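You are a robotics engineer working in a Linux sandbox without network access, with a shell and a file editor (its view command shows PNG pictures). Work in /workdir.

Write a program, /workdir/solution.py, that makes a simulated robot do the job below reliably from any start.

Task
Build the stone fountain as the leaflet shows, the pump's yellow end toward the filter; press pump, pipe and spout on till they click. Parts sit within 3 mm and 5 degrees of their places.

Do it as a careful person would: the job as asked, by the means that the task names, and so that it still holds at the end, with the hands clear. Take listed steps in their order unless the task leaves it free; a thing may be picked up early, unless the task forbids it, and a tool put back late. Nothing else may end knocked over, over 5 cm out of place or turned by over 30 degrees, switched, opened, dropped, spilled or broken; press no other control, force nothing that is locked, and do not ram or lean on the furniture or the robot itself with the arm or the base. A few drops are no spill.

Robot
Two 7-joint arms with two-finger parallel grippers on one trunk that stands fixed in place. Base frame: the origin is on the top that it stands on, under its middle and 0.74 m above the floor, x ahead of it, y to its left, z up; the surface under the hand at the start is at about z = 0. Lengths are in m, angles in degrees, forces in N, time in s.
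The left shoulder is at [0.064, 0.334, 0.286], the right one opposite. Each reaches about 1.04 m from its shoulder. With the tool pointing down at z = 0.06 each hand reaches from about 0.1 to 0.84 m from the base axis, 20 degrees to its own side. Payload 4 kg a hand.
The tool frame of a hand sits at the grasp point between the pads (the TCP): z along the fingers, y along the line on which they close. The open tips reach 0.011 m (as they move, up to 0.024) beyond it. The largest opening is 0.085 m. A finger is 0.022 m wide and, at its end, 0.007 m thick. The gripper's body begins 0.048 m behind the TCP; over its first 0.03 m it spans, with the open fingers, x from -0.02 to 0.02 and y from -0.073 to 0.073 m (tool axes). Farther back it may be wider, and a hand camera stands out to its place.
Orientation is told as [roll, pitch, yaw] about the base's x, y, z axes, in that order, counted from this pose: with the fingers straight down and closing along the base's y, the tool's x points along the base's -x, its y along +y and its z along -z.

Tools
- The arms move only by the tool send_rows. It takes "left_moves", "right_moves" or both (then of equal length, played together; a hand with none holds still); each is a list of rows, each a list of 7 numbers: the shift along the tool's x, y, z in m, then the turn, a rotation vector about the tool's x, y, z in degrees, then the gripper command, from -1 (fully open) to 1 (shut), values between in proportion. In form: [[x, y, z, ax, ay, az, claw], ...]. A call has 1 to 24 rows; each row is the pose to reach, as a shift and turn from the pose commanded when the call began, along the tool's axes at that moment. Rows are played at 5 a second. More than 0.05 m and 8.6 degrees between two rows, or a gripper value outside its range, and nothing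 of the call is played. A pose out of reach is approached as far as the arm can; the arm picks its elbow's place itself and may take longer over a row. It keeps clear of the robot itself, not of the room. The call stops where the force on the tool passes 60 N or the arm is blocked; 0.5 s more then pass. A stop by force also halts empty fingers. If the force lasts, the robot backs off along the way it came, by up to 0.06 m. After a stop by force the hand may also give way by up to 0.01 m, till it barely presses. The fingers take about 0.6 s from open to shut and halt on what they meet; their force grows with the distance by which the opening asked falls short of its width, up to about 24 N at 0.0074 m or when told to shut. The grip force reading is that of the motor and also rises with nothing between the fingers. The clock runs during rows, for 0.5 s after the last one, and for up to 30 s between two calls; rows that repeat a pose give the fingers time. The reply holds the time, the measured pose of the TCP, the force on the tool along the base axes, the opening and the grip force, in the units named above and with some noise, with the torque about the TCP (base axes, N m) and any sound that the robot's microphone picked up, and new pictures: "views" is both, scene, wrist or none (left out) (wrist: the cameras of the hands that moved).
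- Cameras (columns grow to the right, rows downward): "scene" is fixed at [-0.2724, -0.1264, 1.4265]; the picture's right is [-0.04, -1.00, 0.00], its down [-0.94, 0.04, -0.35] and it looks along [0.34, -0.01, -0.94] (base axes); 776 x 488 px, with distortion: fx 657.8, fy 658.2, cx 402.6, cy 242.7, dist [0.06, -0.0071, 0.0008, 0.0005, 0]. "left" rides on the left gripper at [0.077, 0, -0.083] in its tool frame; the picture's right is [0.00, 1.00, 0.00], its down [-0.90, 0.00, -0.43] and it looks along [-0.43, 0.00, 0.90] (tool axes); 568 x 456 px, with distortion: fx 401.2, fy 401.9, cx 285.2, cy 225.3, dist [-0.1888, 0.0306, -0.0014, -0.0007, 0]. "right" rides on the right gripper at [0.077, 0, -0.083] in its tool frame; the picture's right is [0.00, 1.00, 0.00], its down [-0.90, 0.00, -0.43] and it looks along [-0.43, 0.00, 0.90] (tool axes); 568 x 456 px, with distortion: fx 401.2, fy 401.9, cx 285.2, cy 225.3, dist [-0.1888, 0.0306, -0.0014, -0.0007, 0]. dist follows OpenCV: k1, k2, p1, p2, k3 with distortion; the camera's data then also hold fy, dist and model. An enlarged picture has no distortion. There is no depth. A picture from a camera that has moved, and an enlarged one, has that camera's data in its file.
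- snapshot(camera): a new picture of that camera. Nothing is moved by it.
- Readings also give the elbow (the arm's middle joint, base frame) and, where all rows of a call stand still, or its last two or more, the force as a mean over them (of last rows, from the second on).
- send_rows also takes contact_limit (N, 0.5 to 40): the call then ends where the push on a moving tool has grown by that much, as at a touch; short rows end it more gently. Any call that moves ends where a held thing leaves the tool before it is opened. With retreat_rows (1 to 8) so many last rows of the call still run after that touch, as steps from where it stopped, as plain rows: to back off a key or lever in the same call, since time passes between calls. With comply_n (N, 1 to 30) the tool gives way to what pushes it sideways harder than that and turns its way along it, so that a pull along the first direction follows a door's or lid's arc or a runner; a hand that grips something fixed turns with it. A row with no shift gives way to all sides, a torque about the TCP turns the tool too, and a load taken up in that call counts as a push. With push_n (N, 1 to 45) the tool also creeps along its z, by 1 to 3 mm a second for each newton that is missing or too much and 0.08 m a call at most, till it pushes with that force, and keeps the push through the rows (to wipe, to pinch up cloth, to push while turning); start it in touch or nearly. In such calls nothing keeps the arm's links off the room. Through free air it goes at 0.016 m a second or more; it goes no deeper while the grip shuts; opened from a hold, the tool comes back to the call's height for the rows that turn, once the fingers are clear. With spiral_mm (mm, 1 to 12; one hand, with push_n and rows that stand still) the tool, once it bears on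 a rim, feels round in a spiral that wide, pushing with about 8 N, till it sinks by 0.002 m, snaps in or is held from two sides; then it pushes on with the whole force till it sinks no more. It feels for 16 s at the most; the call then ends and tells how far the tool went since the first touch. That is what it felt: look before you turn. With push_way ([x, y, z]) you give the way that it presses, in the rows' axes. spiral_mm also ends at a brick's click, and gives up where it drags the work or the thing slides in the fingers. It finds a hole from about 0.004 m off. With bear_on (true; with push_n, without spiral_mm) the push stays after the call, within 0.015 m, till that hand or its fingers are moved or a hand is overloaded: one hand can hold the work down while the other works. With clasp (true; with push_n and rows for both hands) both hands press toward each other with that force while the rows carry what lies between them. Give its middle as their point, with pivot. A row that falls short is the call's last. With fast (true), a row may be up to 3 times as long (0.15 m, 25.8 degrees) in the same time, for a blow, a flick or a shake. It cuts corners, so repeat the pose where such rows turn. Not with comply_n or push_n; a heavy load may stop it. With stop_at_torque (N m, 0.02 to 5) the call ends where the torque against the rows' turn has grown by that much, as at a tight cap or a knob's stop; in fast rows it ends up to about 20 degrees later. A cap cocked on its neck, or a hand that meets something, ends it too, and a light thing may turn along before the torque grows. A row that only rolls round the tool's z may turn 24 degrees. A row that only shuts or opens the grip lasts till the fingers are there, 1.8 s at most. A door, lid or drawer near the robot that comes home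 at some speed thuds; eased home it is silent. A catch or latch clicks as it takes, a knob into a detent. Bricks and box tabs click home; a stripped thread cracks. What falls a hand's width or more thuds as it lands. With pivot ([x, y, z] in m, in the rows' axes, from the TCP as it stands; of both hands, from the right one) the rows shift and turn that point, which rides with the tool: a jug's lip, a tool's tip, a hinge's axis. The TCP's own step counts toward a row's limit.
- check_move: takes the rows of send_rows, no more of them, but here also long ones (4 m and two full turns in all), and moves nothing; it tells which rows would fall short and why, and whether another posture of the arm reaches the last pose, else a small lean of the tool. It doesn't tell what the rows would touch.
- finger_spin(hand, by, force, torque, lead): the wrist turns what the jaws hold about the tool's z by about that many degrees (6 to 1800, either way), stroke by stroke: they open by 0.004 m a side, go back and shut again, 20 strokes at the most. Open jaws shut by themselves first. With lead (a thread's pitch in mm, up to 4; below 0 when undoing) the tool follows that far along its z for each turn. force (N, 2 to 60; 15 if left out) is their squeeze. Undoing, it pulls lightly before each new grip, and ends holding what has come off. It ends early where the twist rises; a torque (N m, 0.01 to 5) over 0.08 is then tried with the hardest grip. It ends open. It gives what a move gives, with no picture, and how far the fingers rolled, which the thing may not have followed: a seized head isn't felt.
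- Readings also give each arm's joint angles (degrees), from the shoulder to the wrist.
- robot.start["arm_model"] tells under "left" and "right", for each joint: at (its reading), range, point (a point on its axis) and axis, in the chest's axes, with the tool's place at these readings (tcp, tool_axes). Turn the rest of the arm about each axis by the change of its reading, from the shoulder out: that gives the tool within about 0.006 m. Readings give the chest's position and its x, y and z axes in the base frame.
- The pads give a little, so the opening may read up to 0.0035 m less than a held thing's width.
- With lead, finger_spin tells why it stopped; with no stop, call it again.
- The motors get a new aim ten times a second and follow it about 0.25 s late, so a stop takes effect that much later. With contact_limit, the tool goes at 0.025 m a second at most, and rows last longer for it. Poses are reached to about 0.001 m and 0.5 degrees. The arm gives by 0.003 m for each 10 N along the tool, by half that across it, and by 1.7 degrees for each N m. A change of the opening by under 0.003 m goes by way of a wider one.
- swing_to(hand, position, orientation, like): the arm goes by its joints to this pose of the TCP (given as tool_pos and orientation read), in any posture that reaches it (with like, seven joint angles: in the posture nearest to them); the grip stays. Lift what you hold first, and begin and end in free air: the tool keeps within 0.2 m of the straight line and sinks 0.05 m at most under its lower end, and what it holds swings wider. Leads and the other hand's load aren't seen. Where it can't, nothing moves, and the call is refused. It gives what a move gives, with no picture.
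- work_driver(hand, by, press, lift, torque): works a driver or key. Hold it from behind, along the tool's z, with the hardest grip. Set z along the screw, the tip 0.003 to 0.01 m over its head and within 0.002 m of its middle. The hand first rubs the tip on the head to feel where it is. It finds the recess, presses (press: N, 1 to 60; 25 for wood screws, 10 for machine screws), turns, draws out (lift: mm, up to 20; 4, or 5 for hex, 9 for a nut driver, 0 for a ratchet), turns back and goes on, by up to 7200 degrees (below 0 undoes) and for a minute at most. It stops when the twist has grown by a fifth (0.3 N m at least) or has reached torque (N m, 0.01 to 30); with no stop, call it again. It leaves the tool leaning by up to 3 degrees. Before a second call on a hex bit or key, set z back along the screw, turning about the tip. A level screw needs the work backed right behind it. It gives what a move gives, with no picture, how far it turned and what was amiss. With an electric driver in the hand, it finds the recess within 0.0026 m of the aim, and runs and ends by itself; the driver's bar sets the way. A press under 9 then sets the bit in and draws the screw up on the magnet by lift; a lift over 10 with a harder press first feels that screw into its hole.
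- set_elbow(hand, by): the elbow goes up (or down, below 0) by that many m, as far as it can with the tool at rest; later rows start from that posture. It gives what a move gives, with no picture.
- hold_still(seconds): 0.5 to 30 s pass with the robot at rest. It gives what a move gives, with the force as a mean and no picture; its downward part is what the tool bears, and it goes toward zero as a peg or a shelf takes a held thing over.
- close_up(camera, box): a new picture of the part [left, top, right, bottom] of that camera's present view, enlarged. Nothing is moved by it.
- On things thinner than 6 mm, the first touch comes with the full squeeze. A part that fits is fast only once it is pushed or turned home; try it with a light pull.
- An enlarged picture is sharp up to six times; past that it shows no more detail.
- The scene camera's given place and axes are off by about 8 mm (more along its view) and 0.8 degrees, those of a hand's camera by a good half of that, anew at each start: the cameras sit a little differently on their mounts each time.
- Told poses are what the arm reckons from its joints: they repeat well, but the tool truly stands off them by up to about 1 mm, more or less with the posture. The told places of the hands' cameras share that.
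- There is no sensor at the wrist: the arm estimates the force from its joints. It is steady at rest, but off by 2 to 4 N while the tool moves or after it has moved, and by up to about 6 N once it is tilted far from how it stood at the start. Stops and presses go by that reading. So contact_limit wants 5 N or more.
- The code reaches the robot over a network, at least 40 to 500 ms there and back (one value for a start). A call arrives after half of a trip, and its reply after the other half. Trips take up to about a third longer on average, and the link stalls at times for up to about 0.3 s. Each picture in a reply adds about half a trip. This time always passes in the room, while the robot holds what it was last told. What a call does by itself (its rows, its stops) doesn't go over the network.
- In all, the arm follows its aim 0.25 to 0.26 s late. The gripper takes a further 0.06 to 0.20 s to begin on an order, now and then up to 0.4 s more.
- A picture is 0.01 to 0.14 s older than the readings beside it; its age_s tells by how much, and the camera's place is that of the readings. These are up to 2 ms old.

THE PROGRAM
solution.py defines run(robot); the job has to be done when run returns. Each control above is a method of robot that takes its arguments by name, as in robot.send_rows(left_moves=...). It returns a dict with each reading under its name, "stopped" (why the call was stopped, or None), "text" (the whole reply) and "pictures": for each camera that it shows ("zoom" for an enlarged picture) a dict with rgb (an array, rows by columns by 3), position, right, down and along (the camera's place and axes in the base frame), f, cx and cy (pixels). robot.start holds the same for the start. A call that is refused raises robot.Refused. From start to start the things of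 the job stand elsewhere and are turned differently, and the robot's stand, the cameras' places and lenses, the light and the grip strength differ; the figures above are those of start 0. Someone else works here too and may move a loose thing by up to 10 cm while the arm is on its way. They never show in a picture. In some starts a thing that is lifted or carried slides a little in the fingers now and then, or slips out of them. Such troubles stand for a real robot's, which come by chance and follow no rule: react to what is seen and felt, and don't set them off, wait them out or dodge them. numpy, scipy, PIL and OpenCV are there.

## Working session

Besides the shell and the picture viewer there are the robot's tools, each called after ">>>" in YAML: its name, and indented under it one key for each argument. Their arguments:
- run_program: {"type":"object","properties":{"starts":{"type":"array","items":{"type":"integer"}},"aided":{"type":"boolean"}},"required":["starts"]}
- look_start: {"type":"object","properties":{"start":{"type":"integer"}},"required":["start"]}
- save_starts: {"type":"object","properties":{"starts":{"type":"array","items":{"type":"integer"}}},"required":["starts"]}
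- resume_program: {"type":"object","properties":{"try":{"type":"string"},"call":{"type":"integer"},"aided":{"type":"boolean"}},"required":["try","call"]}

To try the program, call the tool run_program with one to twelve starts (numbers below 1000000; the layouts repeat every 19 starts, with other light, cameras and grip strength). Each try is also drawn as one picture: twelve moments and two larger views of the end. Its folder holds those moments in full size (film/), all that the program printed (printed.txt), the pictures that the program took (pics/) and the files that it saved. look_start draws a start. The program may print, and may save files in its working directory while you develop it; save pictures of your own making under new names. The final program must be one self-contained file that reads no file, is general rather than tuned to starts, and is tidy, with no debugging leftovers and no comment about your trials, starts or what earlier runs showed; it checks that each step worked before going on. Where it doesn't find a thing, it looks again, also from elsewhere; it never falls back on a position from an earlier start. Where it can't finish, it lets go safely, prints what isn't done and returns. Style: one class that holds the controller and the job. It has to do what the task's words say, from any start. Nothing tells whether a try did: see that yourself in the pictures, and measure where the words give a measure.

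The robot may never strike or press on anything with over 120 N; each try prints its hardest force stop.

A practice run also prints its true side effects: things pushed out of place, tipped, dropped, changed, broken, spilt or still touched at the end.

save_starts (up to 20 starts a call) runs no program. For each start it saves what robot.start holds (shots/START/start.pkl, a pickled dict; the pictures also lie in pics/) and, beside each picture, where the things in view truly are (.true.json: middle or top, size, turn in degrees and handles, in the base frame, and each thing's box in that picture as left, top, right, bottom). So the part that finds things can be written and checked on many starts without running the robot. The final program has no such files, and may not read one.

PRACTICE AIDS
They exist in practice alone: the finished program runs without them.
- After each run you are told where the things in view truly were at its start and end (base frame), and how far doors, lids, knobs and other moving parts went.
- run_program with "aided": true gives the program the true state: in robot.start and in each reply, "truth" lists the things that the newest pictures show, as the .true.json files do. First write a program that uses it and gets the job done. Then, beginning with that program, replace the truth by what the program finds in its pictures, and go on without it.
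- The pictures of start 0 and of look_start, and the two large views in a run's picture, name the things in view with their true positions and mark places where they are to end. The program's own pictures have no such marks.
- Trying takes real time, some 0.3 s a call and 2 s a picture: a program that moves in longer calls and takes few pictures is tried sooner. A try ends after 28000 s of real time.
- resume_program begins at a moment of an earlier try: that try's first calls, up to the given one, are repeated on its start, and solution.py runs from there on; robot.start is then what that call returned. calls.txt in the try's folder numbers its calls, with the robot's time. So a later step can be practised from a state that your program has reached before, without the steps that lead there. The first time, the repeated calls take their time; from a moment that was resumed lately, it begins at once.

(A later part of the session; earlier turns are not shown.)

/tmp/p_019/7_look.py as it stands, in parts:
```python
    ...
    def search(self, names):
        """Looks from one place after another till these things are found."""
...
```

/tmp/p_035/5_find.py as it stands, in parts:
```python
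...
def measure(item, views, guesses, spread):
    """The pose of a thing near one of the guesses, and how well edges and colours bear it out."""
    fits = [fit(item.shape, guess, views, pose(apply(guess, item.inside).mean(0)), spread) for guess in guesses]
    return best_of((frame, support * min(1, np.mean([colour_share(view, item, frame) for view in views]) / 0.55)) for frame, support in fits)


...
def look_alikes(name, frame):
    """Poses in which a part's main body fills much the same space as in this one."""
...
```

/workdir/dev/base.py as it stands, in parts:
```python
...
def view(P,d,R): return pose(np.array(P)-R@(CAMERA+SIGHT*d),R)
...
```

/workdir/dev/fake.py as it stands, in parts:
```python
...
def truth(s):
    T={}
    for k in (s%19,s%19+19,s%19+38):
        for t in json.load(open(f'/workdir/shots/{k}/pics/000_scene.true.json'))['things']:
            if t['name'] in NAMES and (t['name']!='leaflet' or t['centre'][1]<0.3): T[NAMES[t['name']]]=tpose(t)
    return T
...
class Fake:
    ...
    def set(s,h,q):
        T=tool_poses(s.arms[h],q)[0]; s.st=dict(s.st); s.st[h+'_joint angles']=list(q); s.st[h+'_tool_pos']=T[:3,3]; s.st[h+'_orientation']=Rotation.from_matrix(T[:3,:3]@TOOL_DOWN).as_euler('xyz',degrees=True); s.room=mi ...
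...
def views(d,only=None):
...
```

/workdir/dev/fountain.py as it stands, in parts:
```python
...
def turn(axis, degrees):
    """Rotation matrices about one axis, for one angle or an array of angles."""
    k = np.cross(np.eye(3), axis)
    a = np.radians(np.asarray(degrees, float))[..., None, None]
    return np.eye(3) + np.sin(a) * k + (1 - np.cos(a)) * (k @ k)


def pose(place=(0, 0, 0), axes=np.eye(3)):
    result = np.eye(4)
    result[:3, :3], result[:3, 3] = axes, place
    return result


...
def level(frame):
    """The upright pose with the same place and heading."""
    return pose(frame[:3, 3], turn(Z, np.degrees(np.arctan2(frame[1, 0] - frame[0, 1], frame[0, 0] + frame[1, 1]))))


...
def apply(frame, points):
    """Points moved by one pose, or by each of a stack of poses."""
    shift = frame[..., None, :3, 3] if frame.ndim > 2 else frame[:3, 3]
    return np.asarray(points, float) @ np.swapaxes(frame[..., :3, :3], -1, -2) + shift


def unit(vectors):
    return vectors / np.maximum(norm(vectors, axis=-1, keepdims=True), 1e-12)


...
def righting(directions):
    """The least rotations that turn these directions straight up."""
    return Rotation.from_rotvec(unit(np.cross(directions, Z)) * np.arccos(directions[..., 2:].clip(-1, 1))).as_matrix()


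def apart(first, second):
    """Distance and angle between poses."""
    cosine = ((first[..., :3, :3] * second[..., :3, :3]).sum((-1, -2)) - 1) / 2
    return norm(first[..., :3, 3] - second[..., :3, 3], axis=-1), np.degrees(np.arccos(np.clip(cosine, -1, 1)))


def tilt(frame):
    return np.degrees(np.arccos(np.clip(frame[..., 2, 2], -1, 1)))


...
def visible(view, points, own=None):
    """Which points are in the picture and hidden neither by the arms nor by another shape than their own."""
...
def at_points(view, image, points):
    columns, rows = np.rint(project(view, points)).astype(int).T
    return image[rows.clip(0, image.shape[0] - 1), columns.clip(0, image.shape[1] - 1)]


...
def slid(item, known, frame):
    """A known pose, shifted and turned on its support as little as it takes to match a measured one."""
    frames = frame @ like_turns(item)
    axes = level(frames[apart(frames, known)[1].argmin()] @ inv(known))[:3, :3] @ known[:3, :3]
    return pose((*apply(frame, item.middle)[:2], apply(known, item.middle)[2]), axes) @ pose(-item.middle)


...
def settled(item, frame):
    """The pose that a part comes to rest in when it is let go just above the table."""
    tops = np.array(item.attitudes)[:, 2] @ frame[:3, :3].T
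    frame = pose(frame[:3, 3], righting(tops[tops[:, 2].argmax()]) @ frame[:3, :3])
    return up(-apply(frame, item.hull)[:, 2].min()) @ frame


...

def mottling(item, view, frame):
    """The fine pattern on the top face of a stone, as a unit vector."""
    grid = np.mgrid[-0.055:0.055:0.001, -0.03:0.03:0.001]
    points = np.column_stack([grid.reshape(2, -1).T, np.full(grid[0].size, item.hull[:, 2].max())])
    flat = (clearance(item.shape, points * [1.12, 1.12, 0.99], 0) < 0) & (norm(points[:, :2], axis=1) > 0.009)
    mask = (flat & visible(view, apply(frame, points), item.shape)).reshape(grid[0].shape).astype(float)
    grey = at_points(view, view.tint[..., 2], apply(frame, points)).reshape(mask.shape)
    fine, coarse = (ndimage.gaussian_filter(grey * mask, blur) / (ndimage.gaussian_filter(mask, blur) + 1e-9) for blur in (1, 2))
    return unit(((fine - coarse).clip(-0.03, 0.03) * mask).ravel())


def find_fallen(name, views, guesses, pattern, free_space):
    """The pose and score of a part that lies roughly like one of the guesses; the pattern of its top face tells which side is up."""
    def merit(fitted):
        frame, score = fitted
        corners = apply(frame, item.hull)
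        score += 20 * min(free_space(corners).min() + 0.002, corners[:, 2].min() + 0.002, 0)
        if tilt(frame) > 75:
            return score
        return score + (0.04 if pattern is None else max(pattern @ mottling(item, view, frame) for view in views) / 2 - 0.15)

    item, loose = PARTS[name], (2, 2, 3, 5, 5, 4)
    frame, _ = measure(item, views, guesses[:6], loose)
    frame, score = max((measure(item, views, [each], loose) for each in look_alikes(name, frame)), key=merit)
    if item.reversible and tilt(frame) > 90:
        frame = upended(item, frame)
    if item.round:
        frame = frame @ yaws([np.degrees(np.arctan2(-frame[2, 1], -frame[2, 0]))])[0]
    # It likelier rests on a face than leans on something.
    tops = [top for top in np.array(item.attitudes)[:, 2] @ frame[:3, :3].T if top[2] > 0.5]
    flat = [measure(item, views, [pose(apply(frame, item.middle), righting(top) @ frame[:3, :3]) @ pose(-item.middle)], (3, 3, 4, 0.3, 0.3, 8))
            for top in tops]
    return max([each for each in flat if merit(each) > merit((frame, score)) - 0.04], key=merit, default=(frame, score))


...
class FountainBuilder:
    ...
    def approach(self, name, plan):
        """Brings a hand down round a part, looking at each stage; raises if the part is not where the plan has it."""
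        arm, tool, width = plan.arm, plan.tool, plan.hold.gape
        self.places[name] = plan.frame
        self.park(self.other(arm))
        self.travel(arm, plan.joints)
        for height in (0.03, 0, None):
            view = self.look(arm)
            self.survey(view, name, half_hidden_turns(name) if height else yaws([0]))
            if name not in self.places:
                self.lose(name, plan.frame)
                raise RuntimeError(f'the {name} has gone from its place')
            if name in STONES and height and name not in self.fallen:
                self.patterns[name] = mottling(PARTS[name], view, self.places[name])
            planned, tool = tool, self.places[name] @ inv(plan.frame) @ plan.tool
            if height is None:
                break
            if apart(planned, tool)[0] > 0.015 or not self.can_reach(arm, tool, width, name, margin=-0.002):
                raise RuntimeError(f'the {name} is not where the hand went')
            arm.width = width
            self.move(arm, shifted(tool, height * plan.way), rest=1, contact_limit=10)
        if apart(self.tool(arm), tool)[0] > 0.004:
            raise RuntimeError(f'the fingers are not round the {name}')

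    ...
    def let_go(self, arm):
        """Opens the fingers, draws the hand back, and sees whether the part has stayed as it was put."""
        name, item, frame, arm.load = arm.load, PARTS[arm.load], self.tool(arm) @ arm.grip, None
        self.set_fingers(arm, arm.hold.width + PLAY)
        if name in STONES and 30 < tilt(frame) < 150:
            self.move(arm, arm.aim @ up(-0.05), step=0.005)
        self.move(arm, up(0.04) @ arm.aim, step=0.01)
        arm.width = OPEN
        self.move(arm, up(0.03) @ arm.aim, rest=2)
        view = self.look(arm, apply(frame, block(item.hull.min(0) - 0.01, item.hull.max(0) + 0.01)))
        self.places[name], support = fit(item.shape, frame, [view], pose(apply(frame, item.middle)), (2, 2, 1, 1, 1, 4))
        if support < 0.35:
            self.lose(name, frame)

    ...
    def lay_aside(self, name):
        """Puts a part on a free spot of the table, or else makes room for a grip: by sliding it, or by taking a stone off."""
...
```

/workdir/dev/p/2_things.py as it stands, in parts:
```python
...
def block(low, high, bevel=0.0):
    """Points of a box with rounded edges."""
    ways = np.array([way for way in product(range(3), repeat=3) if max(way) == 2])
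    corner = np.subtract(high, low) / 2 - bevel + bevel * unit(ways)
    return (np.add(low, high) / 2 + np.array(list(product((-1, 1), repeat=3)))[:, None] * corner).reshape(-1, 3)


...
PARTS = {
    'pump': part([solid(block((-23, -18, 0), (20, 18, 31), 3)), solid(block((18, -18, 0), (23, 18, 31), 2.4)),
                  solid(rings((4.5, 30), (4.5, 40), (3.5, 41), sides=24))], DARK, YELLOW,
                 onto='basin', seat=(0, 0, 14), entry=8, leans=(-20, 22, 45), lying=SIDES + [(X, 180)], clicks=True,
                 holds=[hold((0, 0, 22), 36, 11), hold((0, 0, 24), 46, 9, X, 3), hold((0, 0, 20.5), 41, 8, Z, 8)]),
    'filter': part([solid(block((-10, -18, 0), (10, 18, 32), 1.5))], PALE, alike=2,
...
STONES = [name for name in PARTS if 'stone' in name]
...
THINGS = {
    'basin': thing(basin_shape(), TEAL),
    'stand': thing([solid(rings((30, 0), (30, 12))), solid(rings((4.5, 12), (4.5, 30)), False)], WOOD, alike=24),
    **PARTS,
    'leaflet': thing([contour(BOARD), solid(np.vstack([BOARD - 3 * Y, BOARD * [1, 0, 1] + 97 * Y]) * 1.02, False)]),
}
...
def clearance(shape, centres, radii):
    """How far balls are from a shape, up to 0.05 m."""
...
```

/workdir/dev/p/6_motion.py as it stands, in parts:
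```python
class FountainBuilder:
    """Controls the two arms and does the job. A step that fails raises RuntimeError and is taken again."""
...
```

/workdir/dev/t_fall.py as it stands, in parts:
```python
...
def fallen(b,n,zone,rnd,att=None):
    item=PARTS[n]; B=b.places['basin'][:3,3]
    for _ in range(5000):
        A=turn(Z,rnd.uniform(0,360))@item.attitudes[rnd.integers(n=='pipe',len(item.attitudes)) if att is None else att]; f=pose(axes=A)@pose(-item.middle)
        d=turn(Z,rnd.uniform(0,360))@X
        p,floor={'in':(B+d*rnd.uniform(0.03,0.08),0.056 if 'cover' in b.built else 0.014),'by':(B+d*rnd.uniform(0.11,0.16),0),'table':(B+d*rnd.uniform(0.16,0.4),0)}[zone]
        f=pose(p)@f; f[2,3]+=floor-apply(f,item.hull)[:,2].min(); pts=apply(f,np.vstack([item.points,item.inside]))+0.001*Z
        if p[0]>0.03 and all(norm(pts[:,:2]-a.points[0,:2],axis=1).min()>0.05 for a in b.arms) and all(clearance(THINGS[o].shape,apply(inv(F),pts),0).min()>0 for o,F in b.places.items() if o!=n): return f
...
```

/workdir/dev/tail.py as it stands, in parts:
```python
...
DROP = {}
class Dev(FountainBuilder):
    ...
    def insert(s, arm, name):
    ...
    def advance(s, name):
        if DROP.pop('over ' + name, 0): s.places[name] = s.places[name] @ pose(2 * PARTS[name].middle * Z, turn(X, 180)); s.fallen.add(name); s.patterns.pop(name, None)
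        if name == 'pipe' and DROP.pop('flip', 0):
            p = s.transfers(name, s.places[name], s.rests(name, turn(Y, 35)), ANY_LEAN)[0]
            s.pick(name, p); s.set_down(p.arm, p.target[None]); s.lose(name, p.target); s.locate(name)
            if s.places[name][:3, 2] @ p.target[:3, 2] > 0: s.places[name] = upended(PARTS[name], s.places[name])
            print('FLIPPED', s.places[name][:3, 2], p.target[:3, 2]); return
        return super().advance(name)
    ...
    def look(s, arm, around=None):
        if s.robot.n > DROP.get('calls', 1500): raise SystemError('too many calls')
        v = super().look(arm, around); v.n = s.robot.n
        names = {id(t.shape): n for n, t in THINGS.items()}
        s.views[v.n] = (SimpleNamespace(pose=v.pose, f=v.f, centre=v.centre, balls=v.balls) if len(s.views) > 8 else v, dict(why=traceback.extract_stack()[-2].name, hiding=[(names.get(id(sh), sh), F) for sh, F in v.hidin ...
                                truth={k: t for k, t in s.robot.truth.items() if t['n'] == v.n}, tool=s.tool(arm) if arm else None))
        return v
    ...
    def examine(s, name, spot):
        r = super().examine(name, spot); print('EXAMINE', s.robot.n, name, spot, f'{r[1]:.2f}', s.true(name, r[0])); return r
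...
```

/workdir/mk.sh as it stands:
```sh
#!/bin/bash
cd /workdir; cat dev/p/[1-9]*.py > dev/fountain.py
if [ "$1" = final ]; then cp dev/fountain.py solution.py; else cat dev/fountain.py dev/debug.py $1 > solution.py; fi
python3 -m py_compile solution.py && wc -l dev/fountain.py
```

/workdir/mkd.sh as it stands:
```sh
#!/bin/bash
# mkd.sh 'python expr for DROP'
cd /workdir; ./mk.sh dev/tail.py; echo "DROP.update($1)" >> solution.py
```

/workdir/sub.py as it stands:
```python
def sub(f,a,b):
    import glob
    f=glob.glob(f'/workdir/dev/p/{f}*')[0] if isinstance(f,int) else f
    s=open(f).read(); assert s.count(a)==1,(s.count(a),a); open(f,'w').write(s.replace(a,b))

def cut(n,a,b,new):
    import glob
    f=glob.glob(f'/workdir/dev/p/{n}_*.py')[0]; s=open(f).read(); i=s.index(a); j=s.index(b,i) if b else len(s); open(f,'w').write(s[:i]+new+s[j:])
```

View /workdir/pics/a.png

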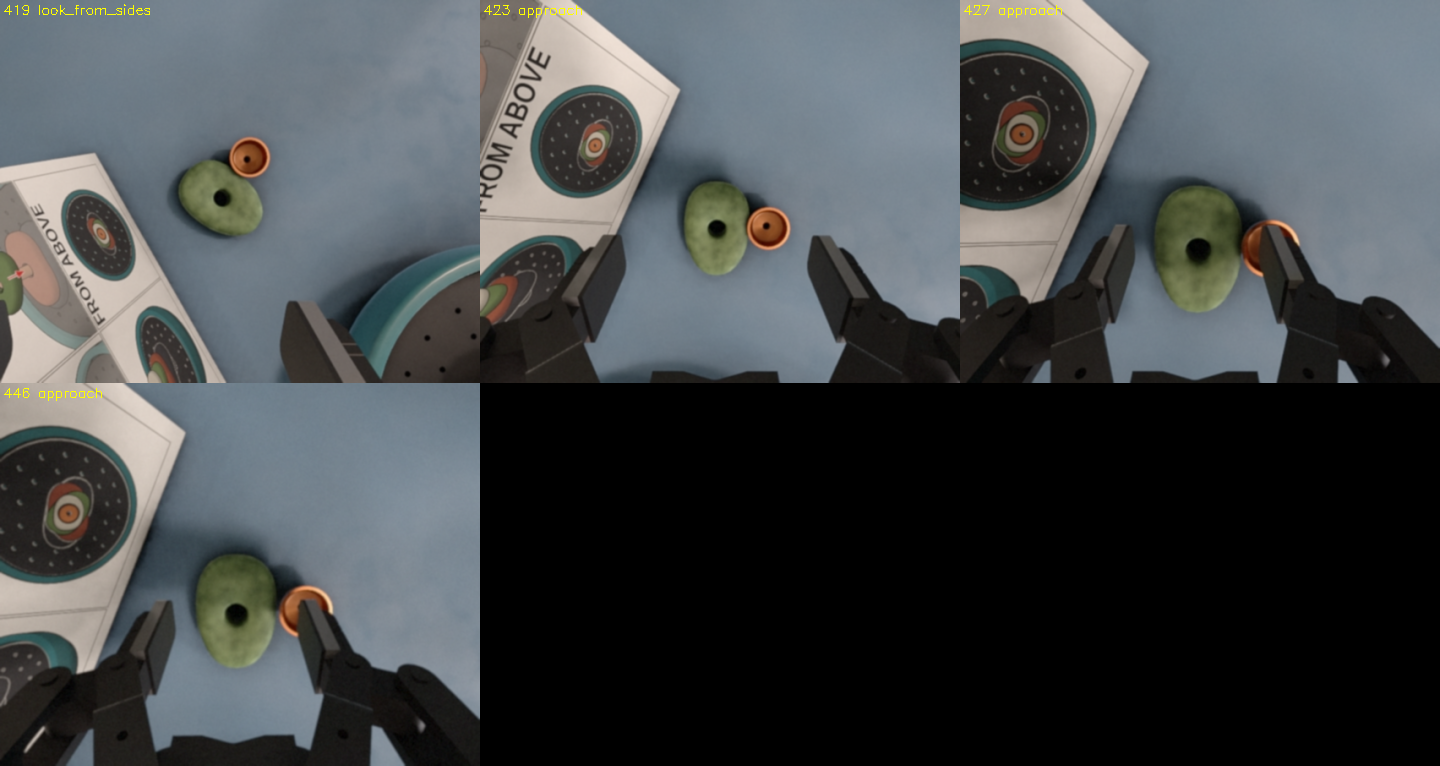

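```bash
cd /workdir; grep -E "SURVEY.*white stone \[" runs/036_start40/log.txt | cut -c1-150 | head -8; ./mk.sh dev/tail.py; cat > dev/t_pat2.py <<'E'
"""t_pat2.py RUNDIR... : redo examine for stones with the pattern the run had"""
import sys,glob,re,time; sys.path.insert(0,'/workdir/dev')
from fake import *
for d in sys.argv[1:]:
    L=open(d+'/log.txt').read().split('\n'); last={}; fell=set(); count={}
    for l in L:
        if (m:=re.match(r'SURVEY (\d+) .*\] (\w+ stone) \[\S+ +\S+ *\] err',l)) and m[2] not in fell: last[m[2]]=int(m[1])
        if (m:=re.match(r'setback: the (\w+ stone) (is not between|has gone)',l)): fell.add(m[1])
        if (m:=re.match(r'EXAMINE (\d+) (\w+ stone) \[(.*?)\] (\S+) err.*tilt (\S+)/(\d+)',l)) and float(m[4])>.6 and m[2] in last:
            n,name,spot=int(m[1]),m[2],np.array(m[3].split(),float); item=PARTS[name]
            count[name,m[6]]=count.get((name,m[6]),0)+1
            if count[name,m[6]]>2: continue
            V,F=views(d,[last[name],n-4,n-2,n]); v0=V.pop(last[name]); vs=list(V.values())
            if len(vs)<3: continue
            P=max([f[5] for f in F if f[2]==[v0.n] and f[0]==name],key=lambda r:r[1])[0]; P=slid(item,level(P*[[1],[1],[0],[1]]),P)
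            b=FountainBuilder(Fake(int(d.split('start')[1])%19%9)); del b.places['unseen'],b.places['side'],b.places['wall']
            b.places.update({k:Q for k,t in THINGS.items() for s,Q in vs[0].hiding if s is t.shape}); b.patterns[name]=mottling(item,v0,P)
            b.park=b.travel=lambda *a:0; b.look_from_sides=lambda *a,**k:vs; b.stances=lambda a,t,*_:(np.zeros(len(t)),np.zeros((len(t),7)))
            t=time.time(); f,s=b.examine(name,spot)
            print(d[5:],n,name,'true',m[6],'run',m[5],'now',f is not None and int(tilt(f)),round(s,2),f is not None and np.array([b.patterns[name]@mottling(item,v,f) for v in vs]), 'WRONG' if f is None or abs(tilt(f)-int(m[6]))>40 else '',flush=True)
E
python3 dev/t_pat2.py runs/036_start40
```

```text
SURVEY 552 lost [] new [] moved [] white stone [0.85 0.64] err [-0.65  0.18  0.  ] yaw 0.5 tilt 0.0/0 foot 0.0
SURVEY 554 lost [] new [] moved [] white stone [0.83] err [-0.56  0.11  0.  ] yaw 0.3 tilt 0.0/0 foot 0.0
SURVEY 556 lost [] new [] moved [] white stone [0.8] err [-0.73  0.33  0.  ] yaw 0.1 tilt 0.0/0 foot 0.0
SURVEY 571 lost [] new [] moved [] white stone [0.8  0.64] err [-0.42 -0.11  1.6 ] yaw -0.5 tilt 3.3/0 foot 0.0
SURVEY 573 lost [] new [] moved [] white stone [0.81] err [-0.61 -0.25  1.6 ] yaw -0.2 tilt 3.3/0 foot 0.0
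SURVEY 575 lost [] new [] moved [] white stone [0.8] err [-0.46 -0.24  1.6 ] yaw -0.0 tilt 3.3/0 foot 0.0
SURVEY 603 lost ['spout'] new [] moved [] white stone [0.93 0.69] err [-0.3   0.72  0.96] yaw 1.2 tilt 179.9/180 foot 0.056
SURVEY 605 lost [] new [] moved [] white stone [0.93] err [-0.33  0.59  0.96] yaw 0.8 tilt 179.9/180 foot 0.056
1759 dev/fountain.py
036_start40 293 red stone true 180 run 179.9 now 179 0.85 [0.01 0.03 0.08] 
036_start40 344 red stone true 0 run 0.1 now 0 0.84 [0.89 0.89 0.88] 
036_start40 401 green stone true 0 run 179.9 now 0 0.77 [0.74 0.74 0.73] 
036_start40 419 green stone true 0 run 0.1 now 0 0.85 [0.49 0.55 0.54] 
036_start40 601 white stone true 180 run 179.9 now 179 0.89 [0.57 0.59 0.53] 
036_start40 657 white stone true 0 run 179.8 now 179 0.73 [-0.05 -0.31 -0.26] WRONG
036_start40 688 white stone true 180 run 179.9 now 179 0.9 [0.39 0.2  0.53] 
036_start40 736 white stone true 0 run 0.1 now 0 0.8 [0.25 0.23 0.3 ] 
```

```bash
cd /workdir; cp -r dev/p /tmp/p_036; python3 - <<'E'
import sys; sys.path.insert(0,'/workdir')
from sub import sub, cut
sub(5,'np.full(grid[0].size, item.hull[:, 2].max())])\n    flat = (clearance(item.shape, points * [1.12, 1.12, 0.99], 0) < 0) & (norm(points[:, :2], axis=1) > 0.009)\n',
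 'np.full(grid[0].size, item.hull[:, 2].max())])\n    flat = (clearance(item.shape, points * [1.12, 1.12, 0.99], 0) < 0) & (norm(points[:, :2], axis=1) > 0.009)\n    points[:, 2] *= frame[2, 2] > 0\n')
E
./mk.sh dev/tail.py; python3 dev/t_pat2.py runs/036_start40; grep -l "EXAMINE.*stone" runs/*/log.txt
```

```text
1760 dev/fountain.py
036_start40 293 red stone true 180 run 179.9 now 179 0.85 [0.15 0.14 0.15] 
036_start40 344 red stone true 0 run 0.1 now 0 0.84 [0.89 0.89 0.88] 
036_start40 401 green stone true 0 run 179.9 now 0 0.77 [0.74 0.74 0.73] 
036_start40 419 green stone true 0 run 0.1 now 0 0.85 [0.49 0.55 0.54] 
036_start40 601 white stone true 180 run 179.9 now 179 0.89 [0.64 0.65 0.62] 
036_start40 657 white stone true 0 run 179.8 now 179 0.73 [-0.25 -0.25 -0.27] WRONG
036_start40 688 white stone true 180 run 179.9 now 179 0.9 [0.55 0.55 0.54] 
036_start40 736 white stone true 0 run 0.1 now 0 0.8 [0.25 0.23 0.3 ] 
runs/020_start1/log.txt
runs/021_start6/log.txt
runs/025_start22/log.txt
runs/025_start7/log.txt
runs/028_start21/log.txt
runs/028_start8/log.txt
runs/029_start19/log.txt
runs/029_start20/log.txt
runs/029_start23/log.txt
runs/029_start24/log.txt
runs/034_start38/log.txt
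runs/035_start27/log.txt
runs/035_start39/log.txt
runs/036_start40/log.txt
runs/036_start41/log.txt
runs/036_start43/log.txt
```

```bash
cd /workdir; cat > /tmp/vis.py <<'E'
import sys; sys.path.insert(0,'/workdir/dev')
from fake import *
d='/workdir/runs/036_start40'
rows=[]
for name,first,ns in (('red stone',None,[(293,180),(344,0)]),('white stone',552,[(601,180),(657,0),(688,180),(736,0)])):
    item=PARTS[name]
    if first is None:
        import re
        first=int(re.search(r'SURVEY (\d+) .*\] red stone \[\S+ +\S+ *\] err',open(d+'/log.txt').read())[1])
    V,F=views(d,[first]+[n for n,_ in ns]); P=max([f[5] for f in F if f[2]==[first] and f[0]==name],key=lambda r:r[1])[0]
    def raw(v,f):
        g=np.mgrid[-0.055:0.055:0.0005,-0.03:0.03:0.0005]; p=np.column_stack([g.reshape(2,-1).T,np.full(g[0].size,item.hull[:,2].max()*(f[2,2]>0))])
        a=at_points(v,v.tint[...,2],apply(f,p)).reshape(g[0].shape); m=np.median(a[80:140,40:80]); return np.clip((a-m)*700+128,0,255)
    pat=mottling(item,V[first],P); ims=[raw(V[first],P)]; im2=[pat]
    for n,t in ns:
        fs=[f[5] for f in F if n in f[2] and f[0]==name][6:]; f=max([x for x in fs if abs(tilt(x[0])-t)<40],key=lambda r:r[1]+0.05*(abs(tilt(r[0])-t)<1))[0]
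        m=mottling(item,V[n],f); ims.append(raw(V[n],f)); im2.append(m); M=m.reshape(110,60)
        print(name,n,t,int(tilt(f)),np.array([pat@x.ravel() for x in (M,np.roll(M[::-1],1,0),np.roll(M[:,::-1],1,1),np.roll(M[::-1,::-1],(1,1),(0,1)))]))
    rows.append(np.vstack([np.hstack(ims),np.hstack([cv2.resize(np.clip(x.reshape(110,60)*2500+128,0,255),None,fx=2,fy=2) for x in im2])]))
cv2.imwrite('/workdir/pics/a.png',cv2.resize(np.hstack(rows),None,fx=1.5,fy=1.5))
E
python3 /tmp/vis.py
```

```text
red stone 293 180 179 [ 0.16  0.13  0.01 -0.  ]
red stone 344 0 0 [ 0.89 -0.06 -0.01 -0.09]
white stone 601 180 179 [ 0.27 -0.1   0.19 -0.17]
white stone 657 0 2 [0.44 0.09 0.11 0.16]
white stone 688 180 179 [ 0.06  0.02 -0.02 -0.04]
white stone 736 0 0 [0.48 0.15 0.05 0.23][ WARN:0@1.184] global loadsave.cpp:1063 imwrite_ Unsupported depth image for selected encoder is fallbacked to CV_8U.
```

View /workdir/pics/a.png

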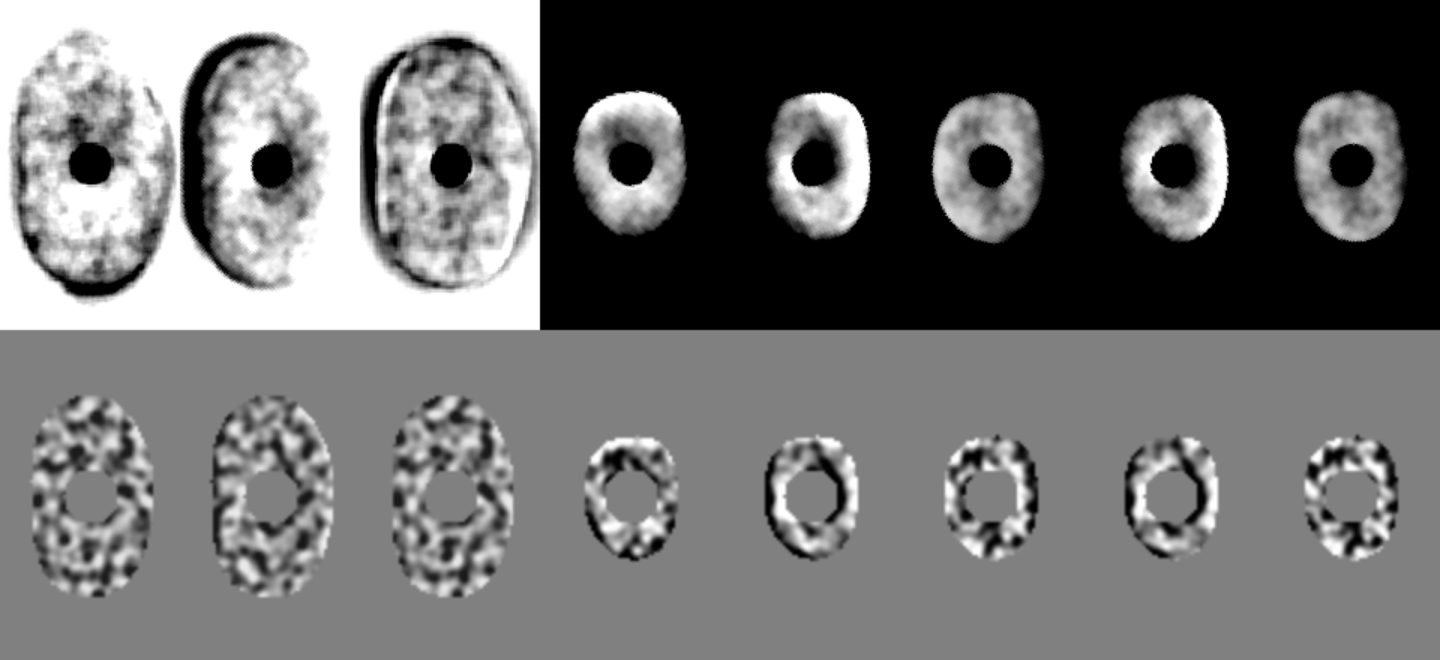

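```bash
cd /workdir; cp /tmp/p_036/5_find.py dev/p/5_find.py; ./mk.sh dev/tail.py; cat > dev/t_pat3.py <<'E'
"""collects unwrapped faces: reference and candidates (label 1 = truly this face)"""
import sys,glob,re; sys.path.insert(0,'/workdir/dev')
from fake import *
out=[]
def face(item,view,frame):
    grid = np.mgrid[-0.055:0.055:0.001, -0.03:0.03:0.001]
    points = np.column_stack([grid.reshape(2, -1).T, np.full(grid[0].size, item.hull[:, 2].max())])
    flat = (clearance(item.shape, points * [1.12, 1.12, 0.99], 0) < 0) & (norm(points[:, :2], axis=1) > 0.009)
    mask = (flat & visible(view, apply(frame, points), item.shape)).reshape(grid[0].shape).astype(float)
    return at_points(view, view.tint[..., 2], apply(frame, points)).reshape(mask.shape),mask
for d in sys.argv[1:]:
    L=open(d+'/log.txt').read().split('\n'); first={}; count={}
    for l in L:
        if (m:=re.match(r'SURVEY (\d+) .*\] (\w+ stone) \[\S+ +\S+ *\] err',l)): first.setdefault(m[2],int(m[1]))
        if (m:=re.match(r'EXAMINE (\d+) (\w+ stone) \[.*?\] (\S+) err.*tilt (\S+)/(\d+)',l)) and float(m[3])>.6 and m[2] in first:
            n,name=int(m[1]),m[2]; item=PARTS[name]; count[name,m[5]]=count.get((name,m[5]),0)+1
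            if count[name,m[5]]>2: continue
            try: V,F=views(d,[first[name],n-4,n-2,n])
            except Exception as e: print(d,e); continue
            v0=V.pop(first[name]); vs=list(V.values())
            P=max([f[5] for f in F if f[2]==[v0.n] and f[0]==name],key=lambda r:r[1])[0]
            f0=max([f[5] for f in F if n in f[2] and f[0]==name],key=lambda r:r[1])[0]
            fs=[measure(item,vs,[e],(2,2,3,5,5,4)) for e in look_alikes(name,f0)]
            T=vs[-1].truth.get(name) or vs[0].truth.get(name)
            if not T: continue
            c=[]
            for f,s in fs:
                yaw=(np.degrees(np.arctan2(f[1,0],f[0,0]))-T['yaw']+180)%360-180
                fl=measure(item,vs,[pose(apply(f,item.middle),righting(f[:3,2]*np.sign(f[2,2]))@f[:3,:3])@pose(-item.middle)],(3,3,4,.3,.3,8))
                c.append((tilt(f),s,abs(yaw)<60 and abs(tilt(f)-T['tilt'])<45,[face(item,v,f) for v in vs],fl[1],[face(item,v,fl[0]) for v in vs]))
            out.append((d[5:],n,name,T['tilt'],face(item,v0,P),c))
pickle.dump(out,open('/tmp/faces.pkl','wb')); print(len(out))
E
time python3 dev/t_pat3.py $(grep -l "EXAMINE.*stone" runs/*/log.txt | sed 's/.log.txt//') 2>&1 | tail -20 | cut -c1-200 | uniq
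```

```text
1759 dev/fountain.py
Traceback (most recent call last):
  File "/workdir/dev/t_pat3.py", line 15, in <module>
    if (m:=re.match(r'EXAMINE (\d+) (\w+ stone) \[.*?\] (\S+) err.*tilt (\S+)/(\d+)',l)) and float(m[3])>.6 and m[2] in first:
                                                                                             ~~~~~^^^^^^
ValueError: could not convert string to float: 'True'
real	0m0.934s
user	0m0.800s
sys	0m0.105s
```

```bash
cd /workdir; time python3 dev/t_pat3.py $(grep -l "EXAMINE.*stone" runs/0{25,28,29,3}*/log.txt | sed 's/.log.txt//') 2>&1 | tail -20 | cut -c1-200 | uniq
```

```text
Traceback (most recent call last):
  File "/workdir/dev/t_pat3.py", line 15, in <module>
    if (m:=re.match(r'EXAMINE (\d+) (\w+ stone) \[.*?\] (\S+) err.*tilt (\S+)/(\d+)',l)) and float(m[3])>.6 and m[2] in first:
                                                                                             ~~~~~^^^^^^
ValueError: could not convert string to float: 'True'
real	0m0.499s
user	0m0.654s
sys	0m0.053s
```

```bash
cd /workdir; sed -i 's/\\\[.\*?\\\] (\\S+) err.\*tilt/\\[.*?\\] ([\\d.]+) err.*tilt/' dev/t_pat3.py; grep -n EXAMINE dev/t_pat3.py; time python3 dev/t_pat3.py $(grep -l "EXAMINE.*stone" runs/0{28,29,3}*/log.txt | sed 's/.log.txt//') 2>&1 | tail -20 | cut -c1-200 | uniq
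```

```text
15:        if (m:=re.match(r'EXAMINE (\d+) (\w+ stone) \[.*?\] ([\d.]+) err.*tilt (\S+)/(\d+)',l)) and float(m[3])>.6 and m[2] in first:
32
real	1m10.772s
user	2m11.043s
sys	0m1.050s
```

```bash
cd /workdir; cat > /tmp/ev.py <<'E'
import sys; sys.path.insert(0,'/workdir/dev')
from fake import *
D=pickle.load(open('/tmp/faces.pkl','rb'))
def G(g,m,b): return ndimage.gaussian_filter(g*m,b)/(ndimage.gaussian_filter(m,b)+1e-9)
def old(g,m): return unit(((G(g,m,1)-G(g,m,2)).clip(-.03,.03)*m).ravel())
def twice(g,m):
    h=G(g,m,1)-G(g,m,2); return unit(((h-G(h,m,2)).clip(-.03,.03)*m).ravel())
grid=np.mgrid[-0.055:0.055:0.001, -0.03:0.03:0.001]
def poly(deg):
    def f(g,m):
        k=m>0; x,y=grid[:,k]*30; A=np.array([x**i*y**j for i in range(deg+1) for j in range(deg+1-i)]).T; g=g.astype(float).copy()
        if k.sum(): g[k]-=A@np.linalg.lstsq(A,g[k],rcond=None)[0]
        return old(g,m)
    return f
def soft(fn):
    return lambda g,m: unit(fn(g,m)*(ndimage.gaussian_filter(m,1.5)**3).ravel())
for nm,fn in (('old',old),('twice',twice),('p3',poly(3)),('p5',poly(5)),('p7',poly(7)),('soft',soft(old)),('softp5',soft(poly(5))),('softp7',soft(poly(7)))):
    good,bad=[],[]
    for d,n,name,tt,ref,c in D:
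        p=fn(*ref)
        for t,s,ok,fa,s2,fb in c:
            if t<75: (good if ok else bad).append((round(max(p@fn(*x) for x in fa),2),name[0]))
    print(nm,'good',*[f'{a}{b}' for a,b in sorted(good)[:9]],'| bad',*[f'{a}{b}' for a,b in sorted(bad)[-6:]],len(good),len(bad))
for d,n,name,tt,ref,c in D:
    fn=soft(poly(7)); p=fn(*ref)
    print(d,n,name[:3],tt,*[f"{'*' if ok else ''}{t:.0f}:{s:.2f}/{s2:.2f}"+(f"({max(p@fn(*x) for x in fa):.2f}/{max(p@fn(*x) for x in fb):.2f})" if t<75 else '') for t,s,ok,fa,s2,fb in c])
E
python3 /tmp/ev.py
```

```text
old good 0.44w 0.46w 0.54b 0.56g 0.65g 0.7g 0.71r 0.72b 0.73r | bad 0.14g 0.16g 0.17w 0.19w 0.21w 0.27w 28 36
twice good 0.58b 0.61g 0.68g 0.69r 0.7b 0.7b 0.7g 0.72b 0.72r | bad 0.11g 0.16g 0.18w 0.19w 0.2g 0.22w 28 36
p3 good 0.65b 0.65g 0.75b 0.75b 0.75g 0.76r 0.76r 0.77b 0.78b | bad 0.17g 0.18g 0.2w 0.22w 0.28w 0.35w 28 36
p5 good 0.62b 0.66g 0.75r 0.76b 0.77b 0.77b 0.77g 0.78g 0.78r | bad 0.12g 0.15w 0.16w 0.18g 0.23w 0.27w 28 36
p7 good 0.67b 0.72g 0.77b 0.77b 0.77r 0.78b 0.79b 0.79g 0.79r | bad 0.16g 0.17g 0.19g 0.21w 0.24g 0.27w 28 36
soft good 0.61w 0.62w 0.63b 0.65g 0.74g 0.75b 0.76b 0.76g 0.76r | bad 0.16g 0.16g 0.17g 0.17w 0.17w 0.21w 28 36
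softp5 good 0.66b 0.68g 0.77b 0.77b 0.78b 0.78g 0.79r 0.8b 0.8g | bad 0.14g 0.17g 0.18w 0.18w 0.19g 0.21g 28 36
softp7 good 0.69b 0.7g 0.77b 0.78b 0.79b 0.79g 0.79g 0.79w 0.8b | bad 0.17g 0.19g 0.19w 0.2g 0.21g 0.27g 28 36
028_start21 287 gre 0 176:0.83/0.83 177:0.61/0.60 2:0.56/0.57(0.16/0.13) *4:0.81/0.80(0.96/0.96)
028_start21 308 gre 180 *177:0.86/0.86 172:0.61/0.60 5:0.59/0.58(0.21/0.21) 2:0.82/0.82(0.01/0.01)
028_start21 342 gre 0 176:0.85/0.84 177:0.56/0.56 8:0.61/0.59(0.19/0.15) *1:0.85/0.84(0.96/0.96)
028_start8 221 gre 0 178:0.90/0.90 169:0.63/0.61 7:0.68/0.65(0.20/0.16) *2:0.90/0.89(0.94/0.93)
029_start19 271 bla 0 *3:0.83/0.81(0.69/0.73) 3:0.65/0.64(0.03/0.04) 179:0.73/0.73 179:0.65/0.65
029_start19 350 red 9 *9:0.89/0.75(0.80/0.58) 15:0.73/0.63(-0.13/0.04) 173:0.86/0.82 174:0.74/0.71
029_start19 370 red 18 *18:0.87/0.64(0.84/0.02) 23:0.68/0.54(0.00/0.08) 160:0.87/0.71 161:0.69/0.60
029_start19 386 red 17 *17:0.87/0.64(0.82/0.00) 21:0.65/0.54(0.00/0.02) 165:0.86/0.71 166:0.66/0.61
029_start19 406 red 16 *15:0.86/0.54(0.80/-0.02) 18:0.68/0.50(-0.13/0.04) 165:0.85/0.59 164:0.67/0.50
029_start19 478 gre 58 119:0.84/0.46 119:0.65/0.48 61:0.64/0.39(0.15/0.02) *61:0.80/0.40(0.79/0.12)
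029_start19 535 whi 0 *2:0.88/0.88(0.79/0.81) 6:0.62/0.58(0.10/0.12) 179:0.76/0.76 166:0.71/0.68
029_start19 559 whi 0 *2:0.87/0.87(0.81/0.84) 7:0.67/0.62(0.05/0.09) 170:0.74/0.69 177:0.68/0.68
029_start20 734 bla 0 *3:0.84/0.83(0.77/0.80) 3:0.68/0.67(-0.02/-0.01) 178:0.74/0.74 172:0.69/0.68
029_start24 522 bla 0 *1:0.78/0.78(0.78/0.77) 10:0.69/0.63(-0.03/-0.13) 176:0.69/0.69 177:0.67/0.67
029_start24 538 bla 0 *1:0.85/0.84(0.79/0.79) 9:0.70/0.65(-0.02/-0.03) 176:0.75/0.75 174:0.66/0.65
029_start24 595 red 0 *1:0.83/0.83(0.87/0.87) 7:0.73/0.67(-0.09/-0.10) 177:0.80/0.79 176:0.69/0.68
029_start24 611 red 0 *2:0.86/0.85(0.88/0.88) 9:0.72/0.65(-0.08/-0.11) 175:0.82/0.81 168:0.71/0.68
034_start38 867 gre 0 170:0.86/0.83 169:0.61/0.59 9:0.58/0.56(0.04/0.06) *6:0.85/0.83(0.91/0.95)
034_start38 888 gre 0 *3:0.89/0.88(0.95/0.96) 6:0.64/0.62(0.11/0.02) 179:0.66/0.66 177:0.88/0.88
035_start27 530 red 0 *3:0.83/0.82(0.80/0.79) 3:0.64/0.63(-0.07/-0.06) 177:0.81/0.80 179:0.66/0.66
035_start39 351 red 0 176:0.86/0.84 171:0.67/0.67 *4:0.83/0.82(0.96/0.97) 4:0.66/0.65(-0.08/-0.09)
036_start40 293 red 180 *167:0.86/0.85 168:0.71/0.70 11:0.76/0.79(0.09/0.13) 3:0.65/0.67(-0.04/-0.00)
036_start40 344 red 0 168:0.86/0.85 172:0.70/0.68 *4:0.83/0.84(0.92/0.94) 6:0.69/0.66(-0.08/-0.11)
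036_start40 401 gre 0 164:0.82/0.81 164:0.55/0.54 12:0.53/0.54(0.27/0.14) *4:0.75/0.77(0.79/0.94)
036_start40 419 gre 0 *8:0.87/0.85(0.70/0.72) 5:0.59/0.60(0.17/0.12) 174:0.62/0.61 171:0.86/0.83
036_start40 601 whi 180 *166:0.89/0.89 165:0.65/0.64 12:0.63/0.65(-0.04/0.10) 4:0.62/0.62(-0.01/0.03)
036_start40 657 whi 0 *2:0.83/0.83(0.92/0.92) 5:0.61/0.60(0.16/0.18) 169:0.76/0.73 177:0.69/0.69
036_start40 688 whi 180 *175:0.91/0.90 175:0.67/0.66 2:0.73/0.73(0.05/0.05) 5:0.69/0.69(0.02/0.00)
036_start40 736 whi 0 *2:0.81/0.80(0.89/0.94) 6:0.63/0.61(0.19/0.22) 170:0.73/0.70 178:0.68/0.68
036_start41 363 bla 0 *3:0.83/0.82(0.80/0.82) 3:0.68/0.67(-0.09/-0.08) 176:0.72/0.72 177:0.66/0.65
036_start43 225 red 0 *2:0.90/0.89(0.92/0.92) 3:0.70/0.68(-0.06/-0.09) 179:0.86/0.85 179:0.72/0.71
036_start43 241 red 0 179:0.86/0.85 178:0.71/0.71 *1:0.85/0.85(0.92/0.92) 4:0.70/0.67(-0.02/-0.09)
```

```bash
cd /workdir; python3 - <<'E'
import sys; sys.path.insert(0,'/workdir')
from sub import sub, cut
cut(5,'def mottling(','def find_fallen(','''def mottling(item, view, frame):
    """The fine pattern on the top face of a stone, without its smooth shading, as a unit vector."""
    grid = np.mgrid[-0.055:0.055:0.001, -0.03:0.03:0.001]
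    points = np.column_stack([grid.reshape(2, -1).T, np.full(grid[0].size, item.hull[:, 2].max())])
    seen = (clearance(item.shape, points * [1.12, 1.12, 0.99], 0) < 0) & (norm(points[:, :2], axis=1) > 0.009)
    seen &= visible(view, apply(frame, points), item.shape)
    grey = at_points(view, view.tint[..., 2], apply(frame, points))
    shading = np.transpose([np.prod((30 * points[:, :2]) ** powers, 1) for powers in product(range(6), repeat=2) if sum(powers) < 6])
    grey = grey - shading @ np.linalg.lstsq(shading * seen[:, None], grey * seen, rcond=None)[0]
    grey, mask = grey.reshape(grid[0].shape), seen.reshape(grid[0].shape).astype(float)
    fine, coarse = (ndimage.gaussian_filter(grey * mask, blur) / (ndimage.gaussian_filter(mask, blur) + 1e-9) for blur in (1, 2))
    return unit(((fine - coarse).clip(-0.03, 0.03) * mask * ndimage.gaussian_filter(mask, 1.5) ** 3).ravel())


''')
sub(5,"return score + (0.04 if pattern is None else max(pattern @ mottling(item, view, frame) for view in views) / 2 - 0.15)",
"""if pattern is None:
            # A stone without a pattern has never been lifted, so it cannot have turned over.
            return score + (0.2 if name in STONES else 0.04)
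        return score + (max(pattern @ mottling(item, view, frame) for view in views) - 0.35) / 2""")
sub(8,"if name in STONES and height and name not in self.fallen:","if name in STONES and name not in self.patterns:")
sub(8,"""        view = self.look(arm, apply(frame, block(item.hull.min(0) - 0.01, item.hull.max(0) + 0.01)))
""","""        if apply(frame, item.hull)[:, 2].min() < 0.006 and apart(settled(item, frame), frame)[1] < 15:
            frame = settled(item, frame)
        view = self.look(arm, apply(frame, block(item.hull.min(0) - 0.01, item.hull.max(0) + 0.01)))
""")
s=open('dev/tail.py').read()
s=s.replace("if DROP.pop('over ' + name, 0): s.places[name] = s.places[name] @ pose(2 * PARTS[name].middle * Z, turn(X, 180)); s.fallen.add(name); s.patterns.pop(name, None)",
"""if DROP.pop('over ' + name, 0):
            s.lay_aside(name); s.places[name] = s.places[name] @ pose(2 * PARTS[name].middle * Z, turn(X, 180)); s.fallen.add(name)""")
open('dev/tail.py','w').write(s)
E
cat sub.py; ./mkd.sh '{"over white stone":1, "over red stone":1, "calls": 900}'; python3 dev/t_pat2.py runs/036_start40
```

```text
def sub(f,a,b):
    import glob
    f=glob.glob(f'/workdir/dev/p/{f}*')[0] if isinstance(f,int) else f
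    s=open(f).read(); assert s.count(a)==1,(s.count(a),a); open(f,'w').write(s.replace(a,b))

def cut(n,a,b,new):
    import glob
    f=glob.glob(f'/workdir/dev/p/{n}_*.py')[0]; s=open(f).read(); i=s.index(a); j=s.index(b,i) if b else len(s); open(f,'w').write(s[:i]+new+s[j:])
1767 dev/fountain.py
036_start40 293 red stone true 180 run 179.9 now 179 0.85 [-0.01  0.03  0.07] 
036_start40 344 red stone true 0 run 0.1 now 0 0.84 [0.93 0.93 0.92] 
036_start40 401 green stone true 0 run 179.9 now 0 0.77 [0.89 0.88 0.92] 
036_start40 419 green stone true 0 run 0.1 now 0 0.85 [0.66 0.72 0.73] 
036_start40 601 white stone true 180 run 179.9 now 179 0.89 [0.09 0.13 0.02] 
036_start40 657 white stone true 0 run 179.8 now 0 0.83 [0.87 0.87 0.9 ] 
036_start40 688 white stone true 180 run 179.9 now 179 0.9 [0.03 0.08 0.08] 
036_start40 736 white stone true 0 run 0.1 now 0 0.8 [0.87 0.86 0.84] 
```

>>> run_program:
  starts: [44,45]
  aided: true

```text
start 44: the program ran to its end; ended at 1031 s after 546 calls; force stops 0; side effects: none; picture: runs/037_start44/film.png
truly, at the start (base frame, m): fountain basin middle [0.373, -0.106, 0.032], turned -102.0 degrees; filter block middle [0.199, 0.248, 0.016], turned 106.0 degrees; basin cover middle [0.563, 0.28, 0.01], turned -102.0 degrees; large black stone middle [0.405, -0.506, 0.012], turned -117.0 degrees; red stone middle [0.189, -0.328, 0.011], turned -121.0 degrees; green stone middle [0.294, -0.415, 0.01], turned -175.0 degrees; small white stone middle [0.457, -0.317, 0.009], turned -81.0 degrees; cordless pump middle [0.231, 0.185, 0.021], turned -108.0 degrees; copper pipe middle [0.393, 0.129, 0.071], turned 69.0 degrees; copper spout middle [0.165, -0.068, 0.012], turned -109.0 degrees;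 leaflet middle [0.621, -0.14, 0.133], turned -90.0 degrees; peg stand middle [0.393, 0.129, 0.015], turned 69.0 degrees
truly, at the end (base frame, m): fountain basin middle [0.373, -0.106, 0.032], turned -102.0 degrees; basin cover middle [0.374, -0.106, 0.062], turned -102.0 degrees; large black stone middle [0.373, -0.106, 0.083], turned -102.0 degrees; red stone middle [0.374, -0.107, 0.105], turned -77.0 degrees; green stone middle [0.373, -0.108, 0.125], turned -121.0 degrees; small white stone middle [0.373, -0.106, 0.144], turned -91.0 degrees; copper pipe middle [0.373, -0.106, 0.105], turned 71.0 degrees; copper spout middle [0.373, -0.106, 0.167], turned -78.0 degrees
built; 9; cpu 258; cover fell; black stone has gone from its place; red stone is not where the hand went; right arm has no clear way; right arm has no clear way; right arm has no clear way; right arm has no clear way; right arm has no clear way; right arm has no clear way; right arm has no clear way; right arm has no clear way; right arm has no clear way

start 45: the program ran to its end; ended at 887 s after 500 calls; force stops 0; side effects: none; picture: runs/037_start45/film.png
truly, at the start (base frame, m): fountain basin middle [0.379, -0.08, 0.032], turned -91.0 degrees; filter block middle [0.138, 0.206, 0.016], turned 77.0 degrees; basin cover middle [0.496, 0.278, 0.01], turned -18.0 degrees; large black stone middle [0.368, -0.335, 0.012], turned -115.0 degrees; red stone middle [0.176, -0.272, 0.011], turned -45.0 degrees; green stone middle [0.203, -0.437, 0.01], turned -111.0 degrees; small white stone middle [0.466, -0.252, 0.009], turned 162.0 degrees; cordless pump middle [0.217, 0.049, 0.021], turned -142.0 degrees; copper pipe middle [0.299, 0.109, 0.071],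 turned 95.0 degrees; copper spout middle [0.452, -0.354, 0.012], turned 147.0 degrees; leaflet middle [0.615, -0.141, 0.133], turned -92.0 degrees; peg stand middle [0.299, 0.109, 0.015], turned 95.0 degrees
truly, at the end (base frame, m): fountain basin middle [0.379, -0.08, 0.032], turned -91.0 degrees; basin cover middle [0.38, -0.08, 0.062], turned -91.0 degrees; large black stone middle [0.38, -0.08, 0.083], turned -91.0 degrees; red stone middle [0.38, -0.08, 0.105], turned -65.0 degrees; green stone middle [0.379, -0.081, 0.125], turned -110.0 degrees; small white stone middle [0.379, -0.081, 0.144], turned -81.0 degrees; cordless pump middle [0.379, -0.08, 0.035], turned -91.0 degrees; copper pipe middle [0.379, -0.08, 0.105], turned 92.0 degrees; copper spout middle [0.379, -0.08, 0.167], turned 164.0 degrees
built; 9; cpu 116; black stone fell; red stone is not where the hand went; left arm was stopped on its way; red stone fell; white stone cannot be put there as it is held; white stone is not where the hand went; white stone fell; the fountain is built
```

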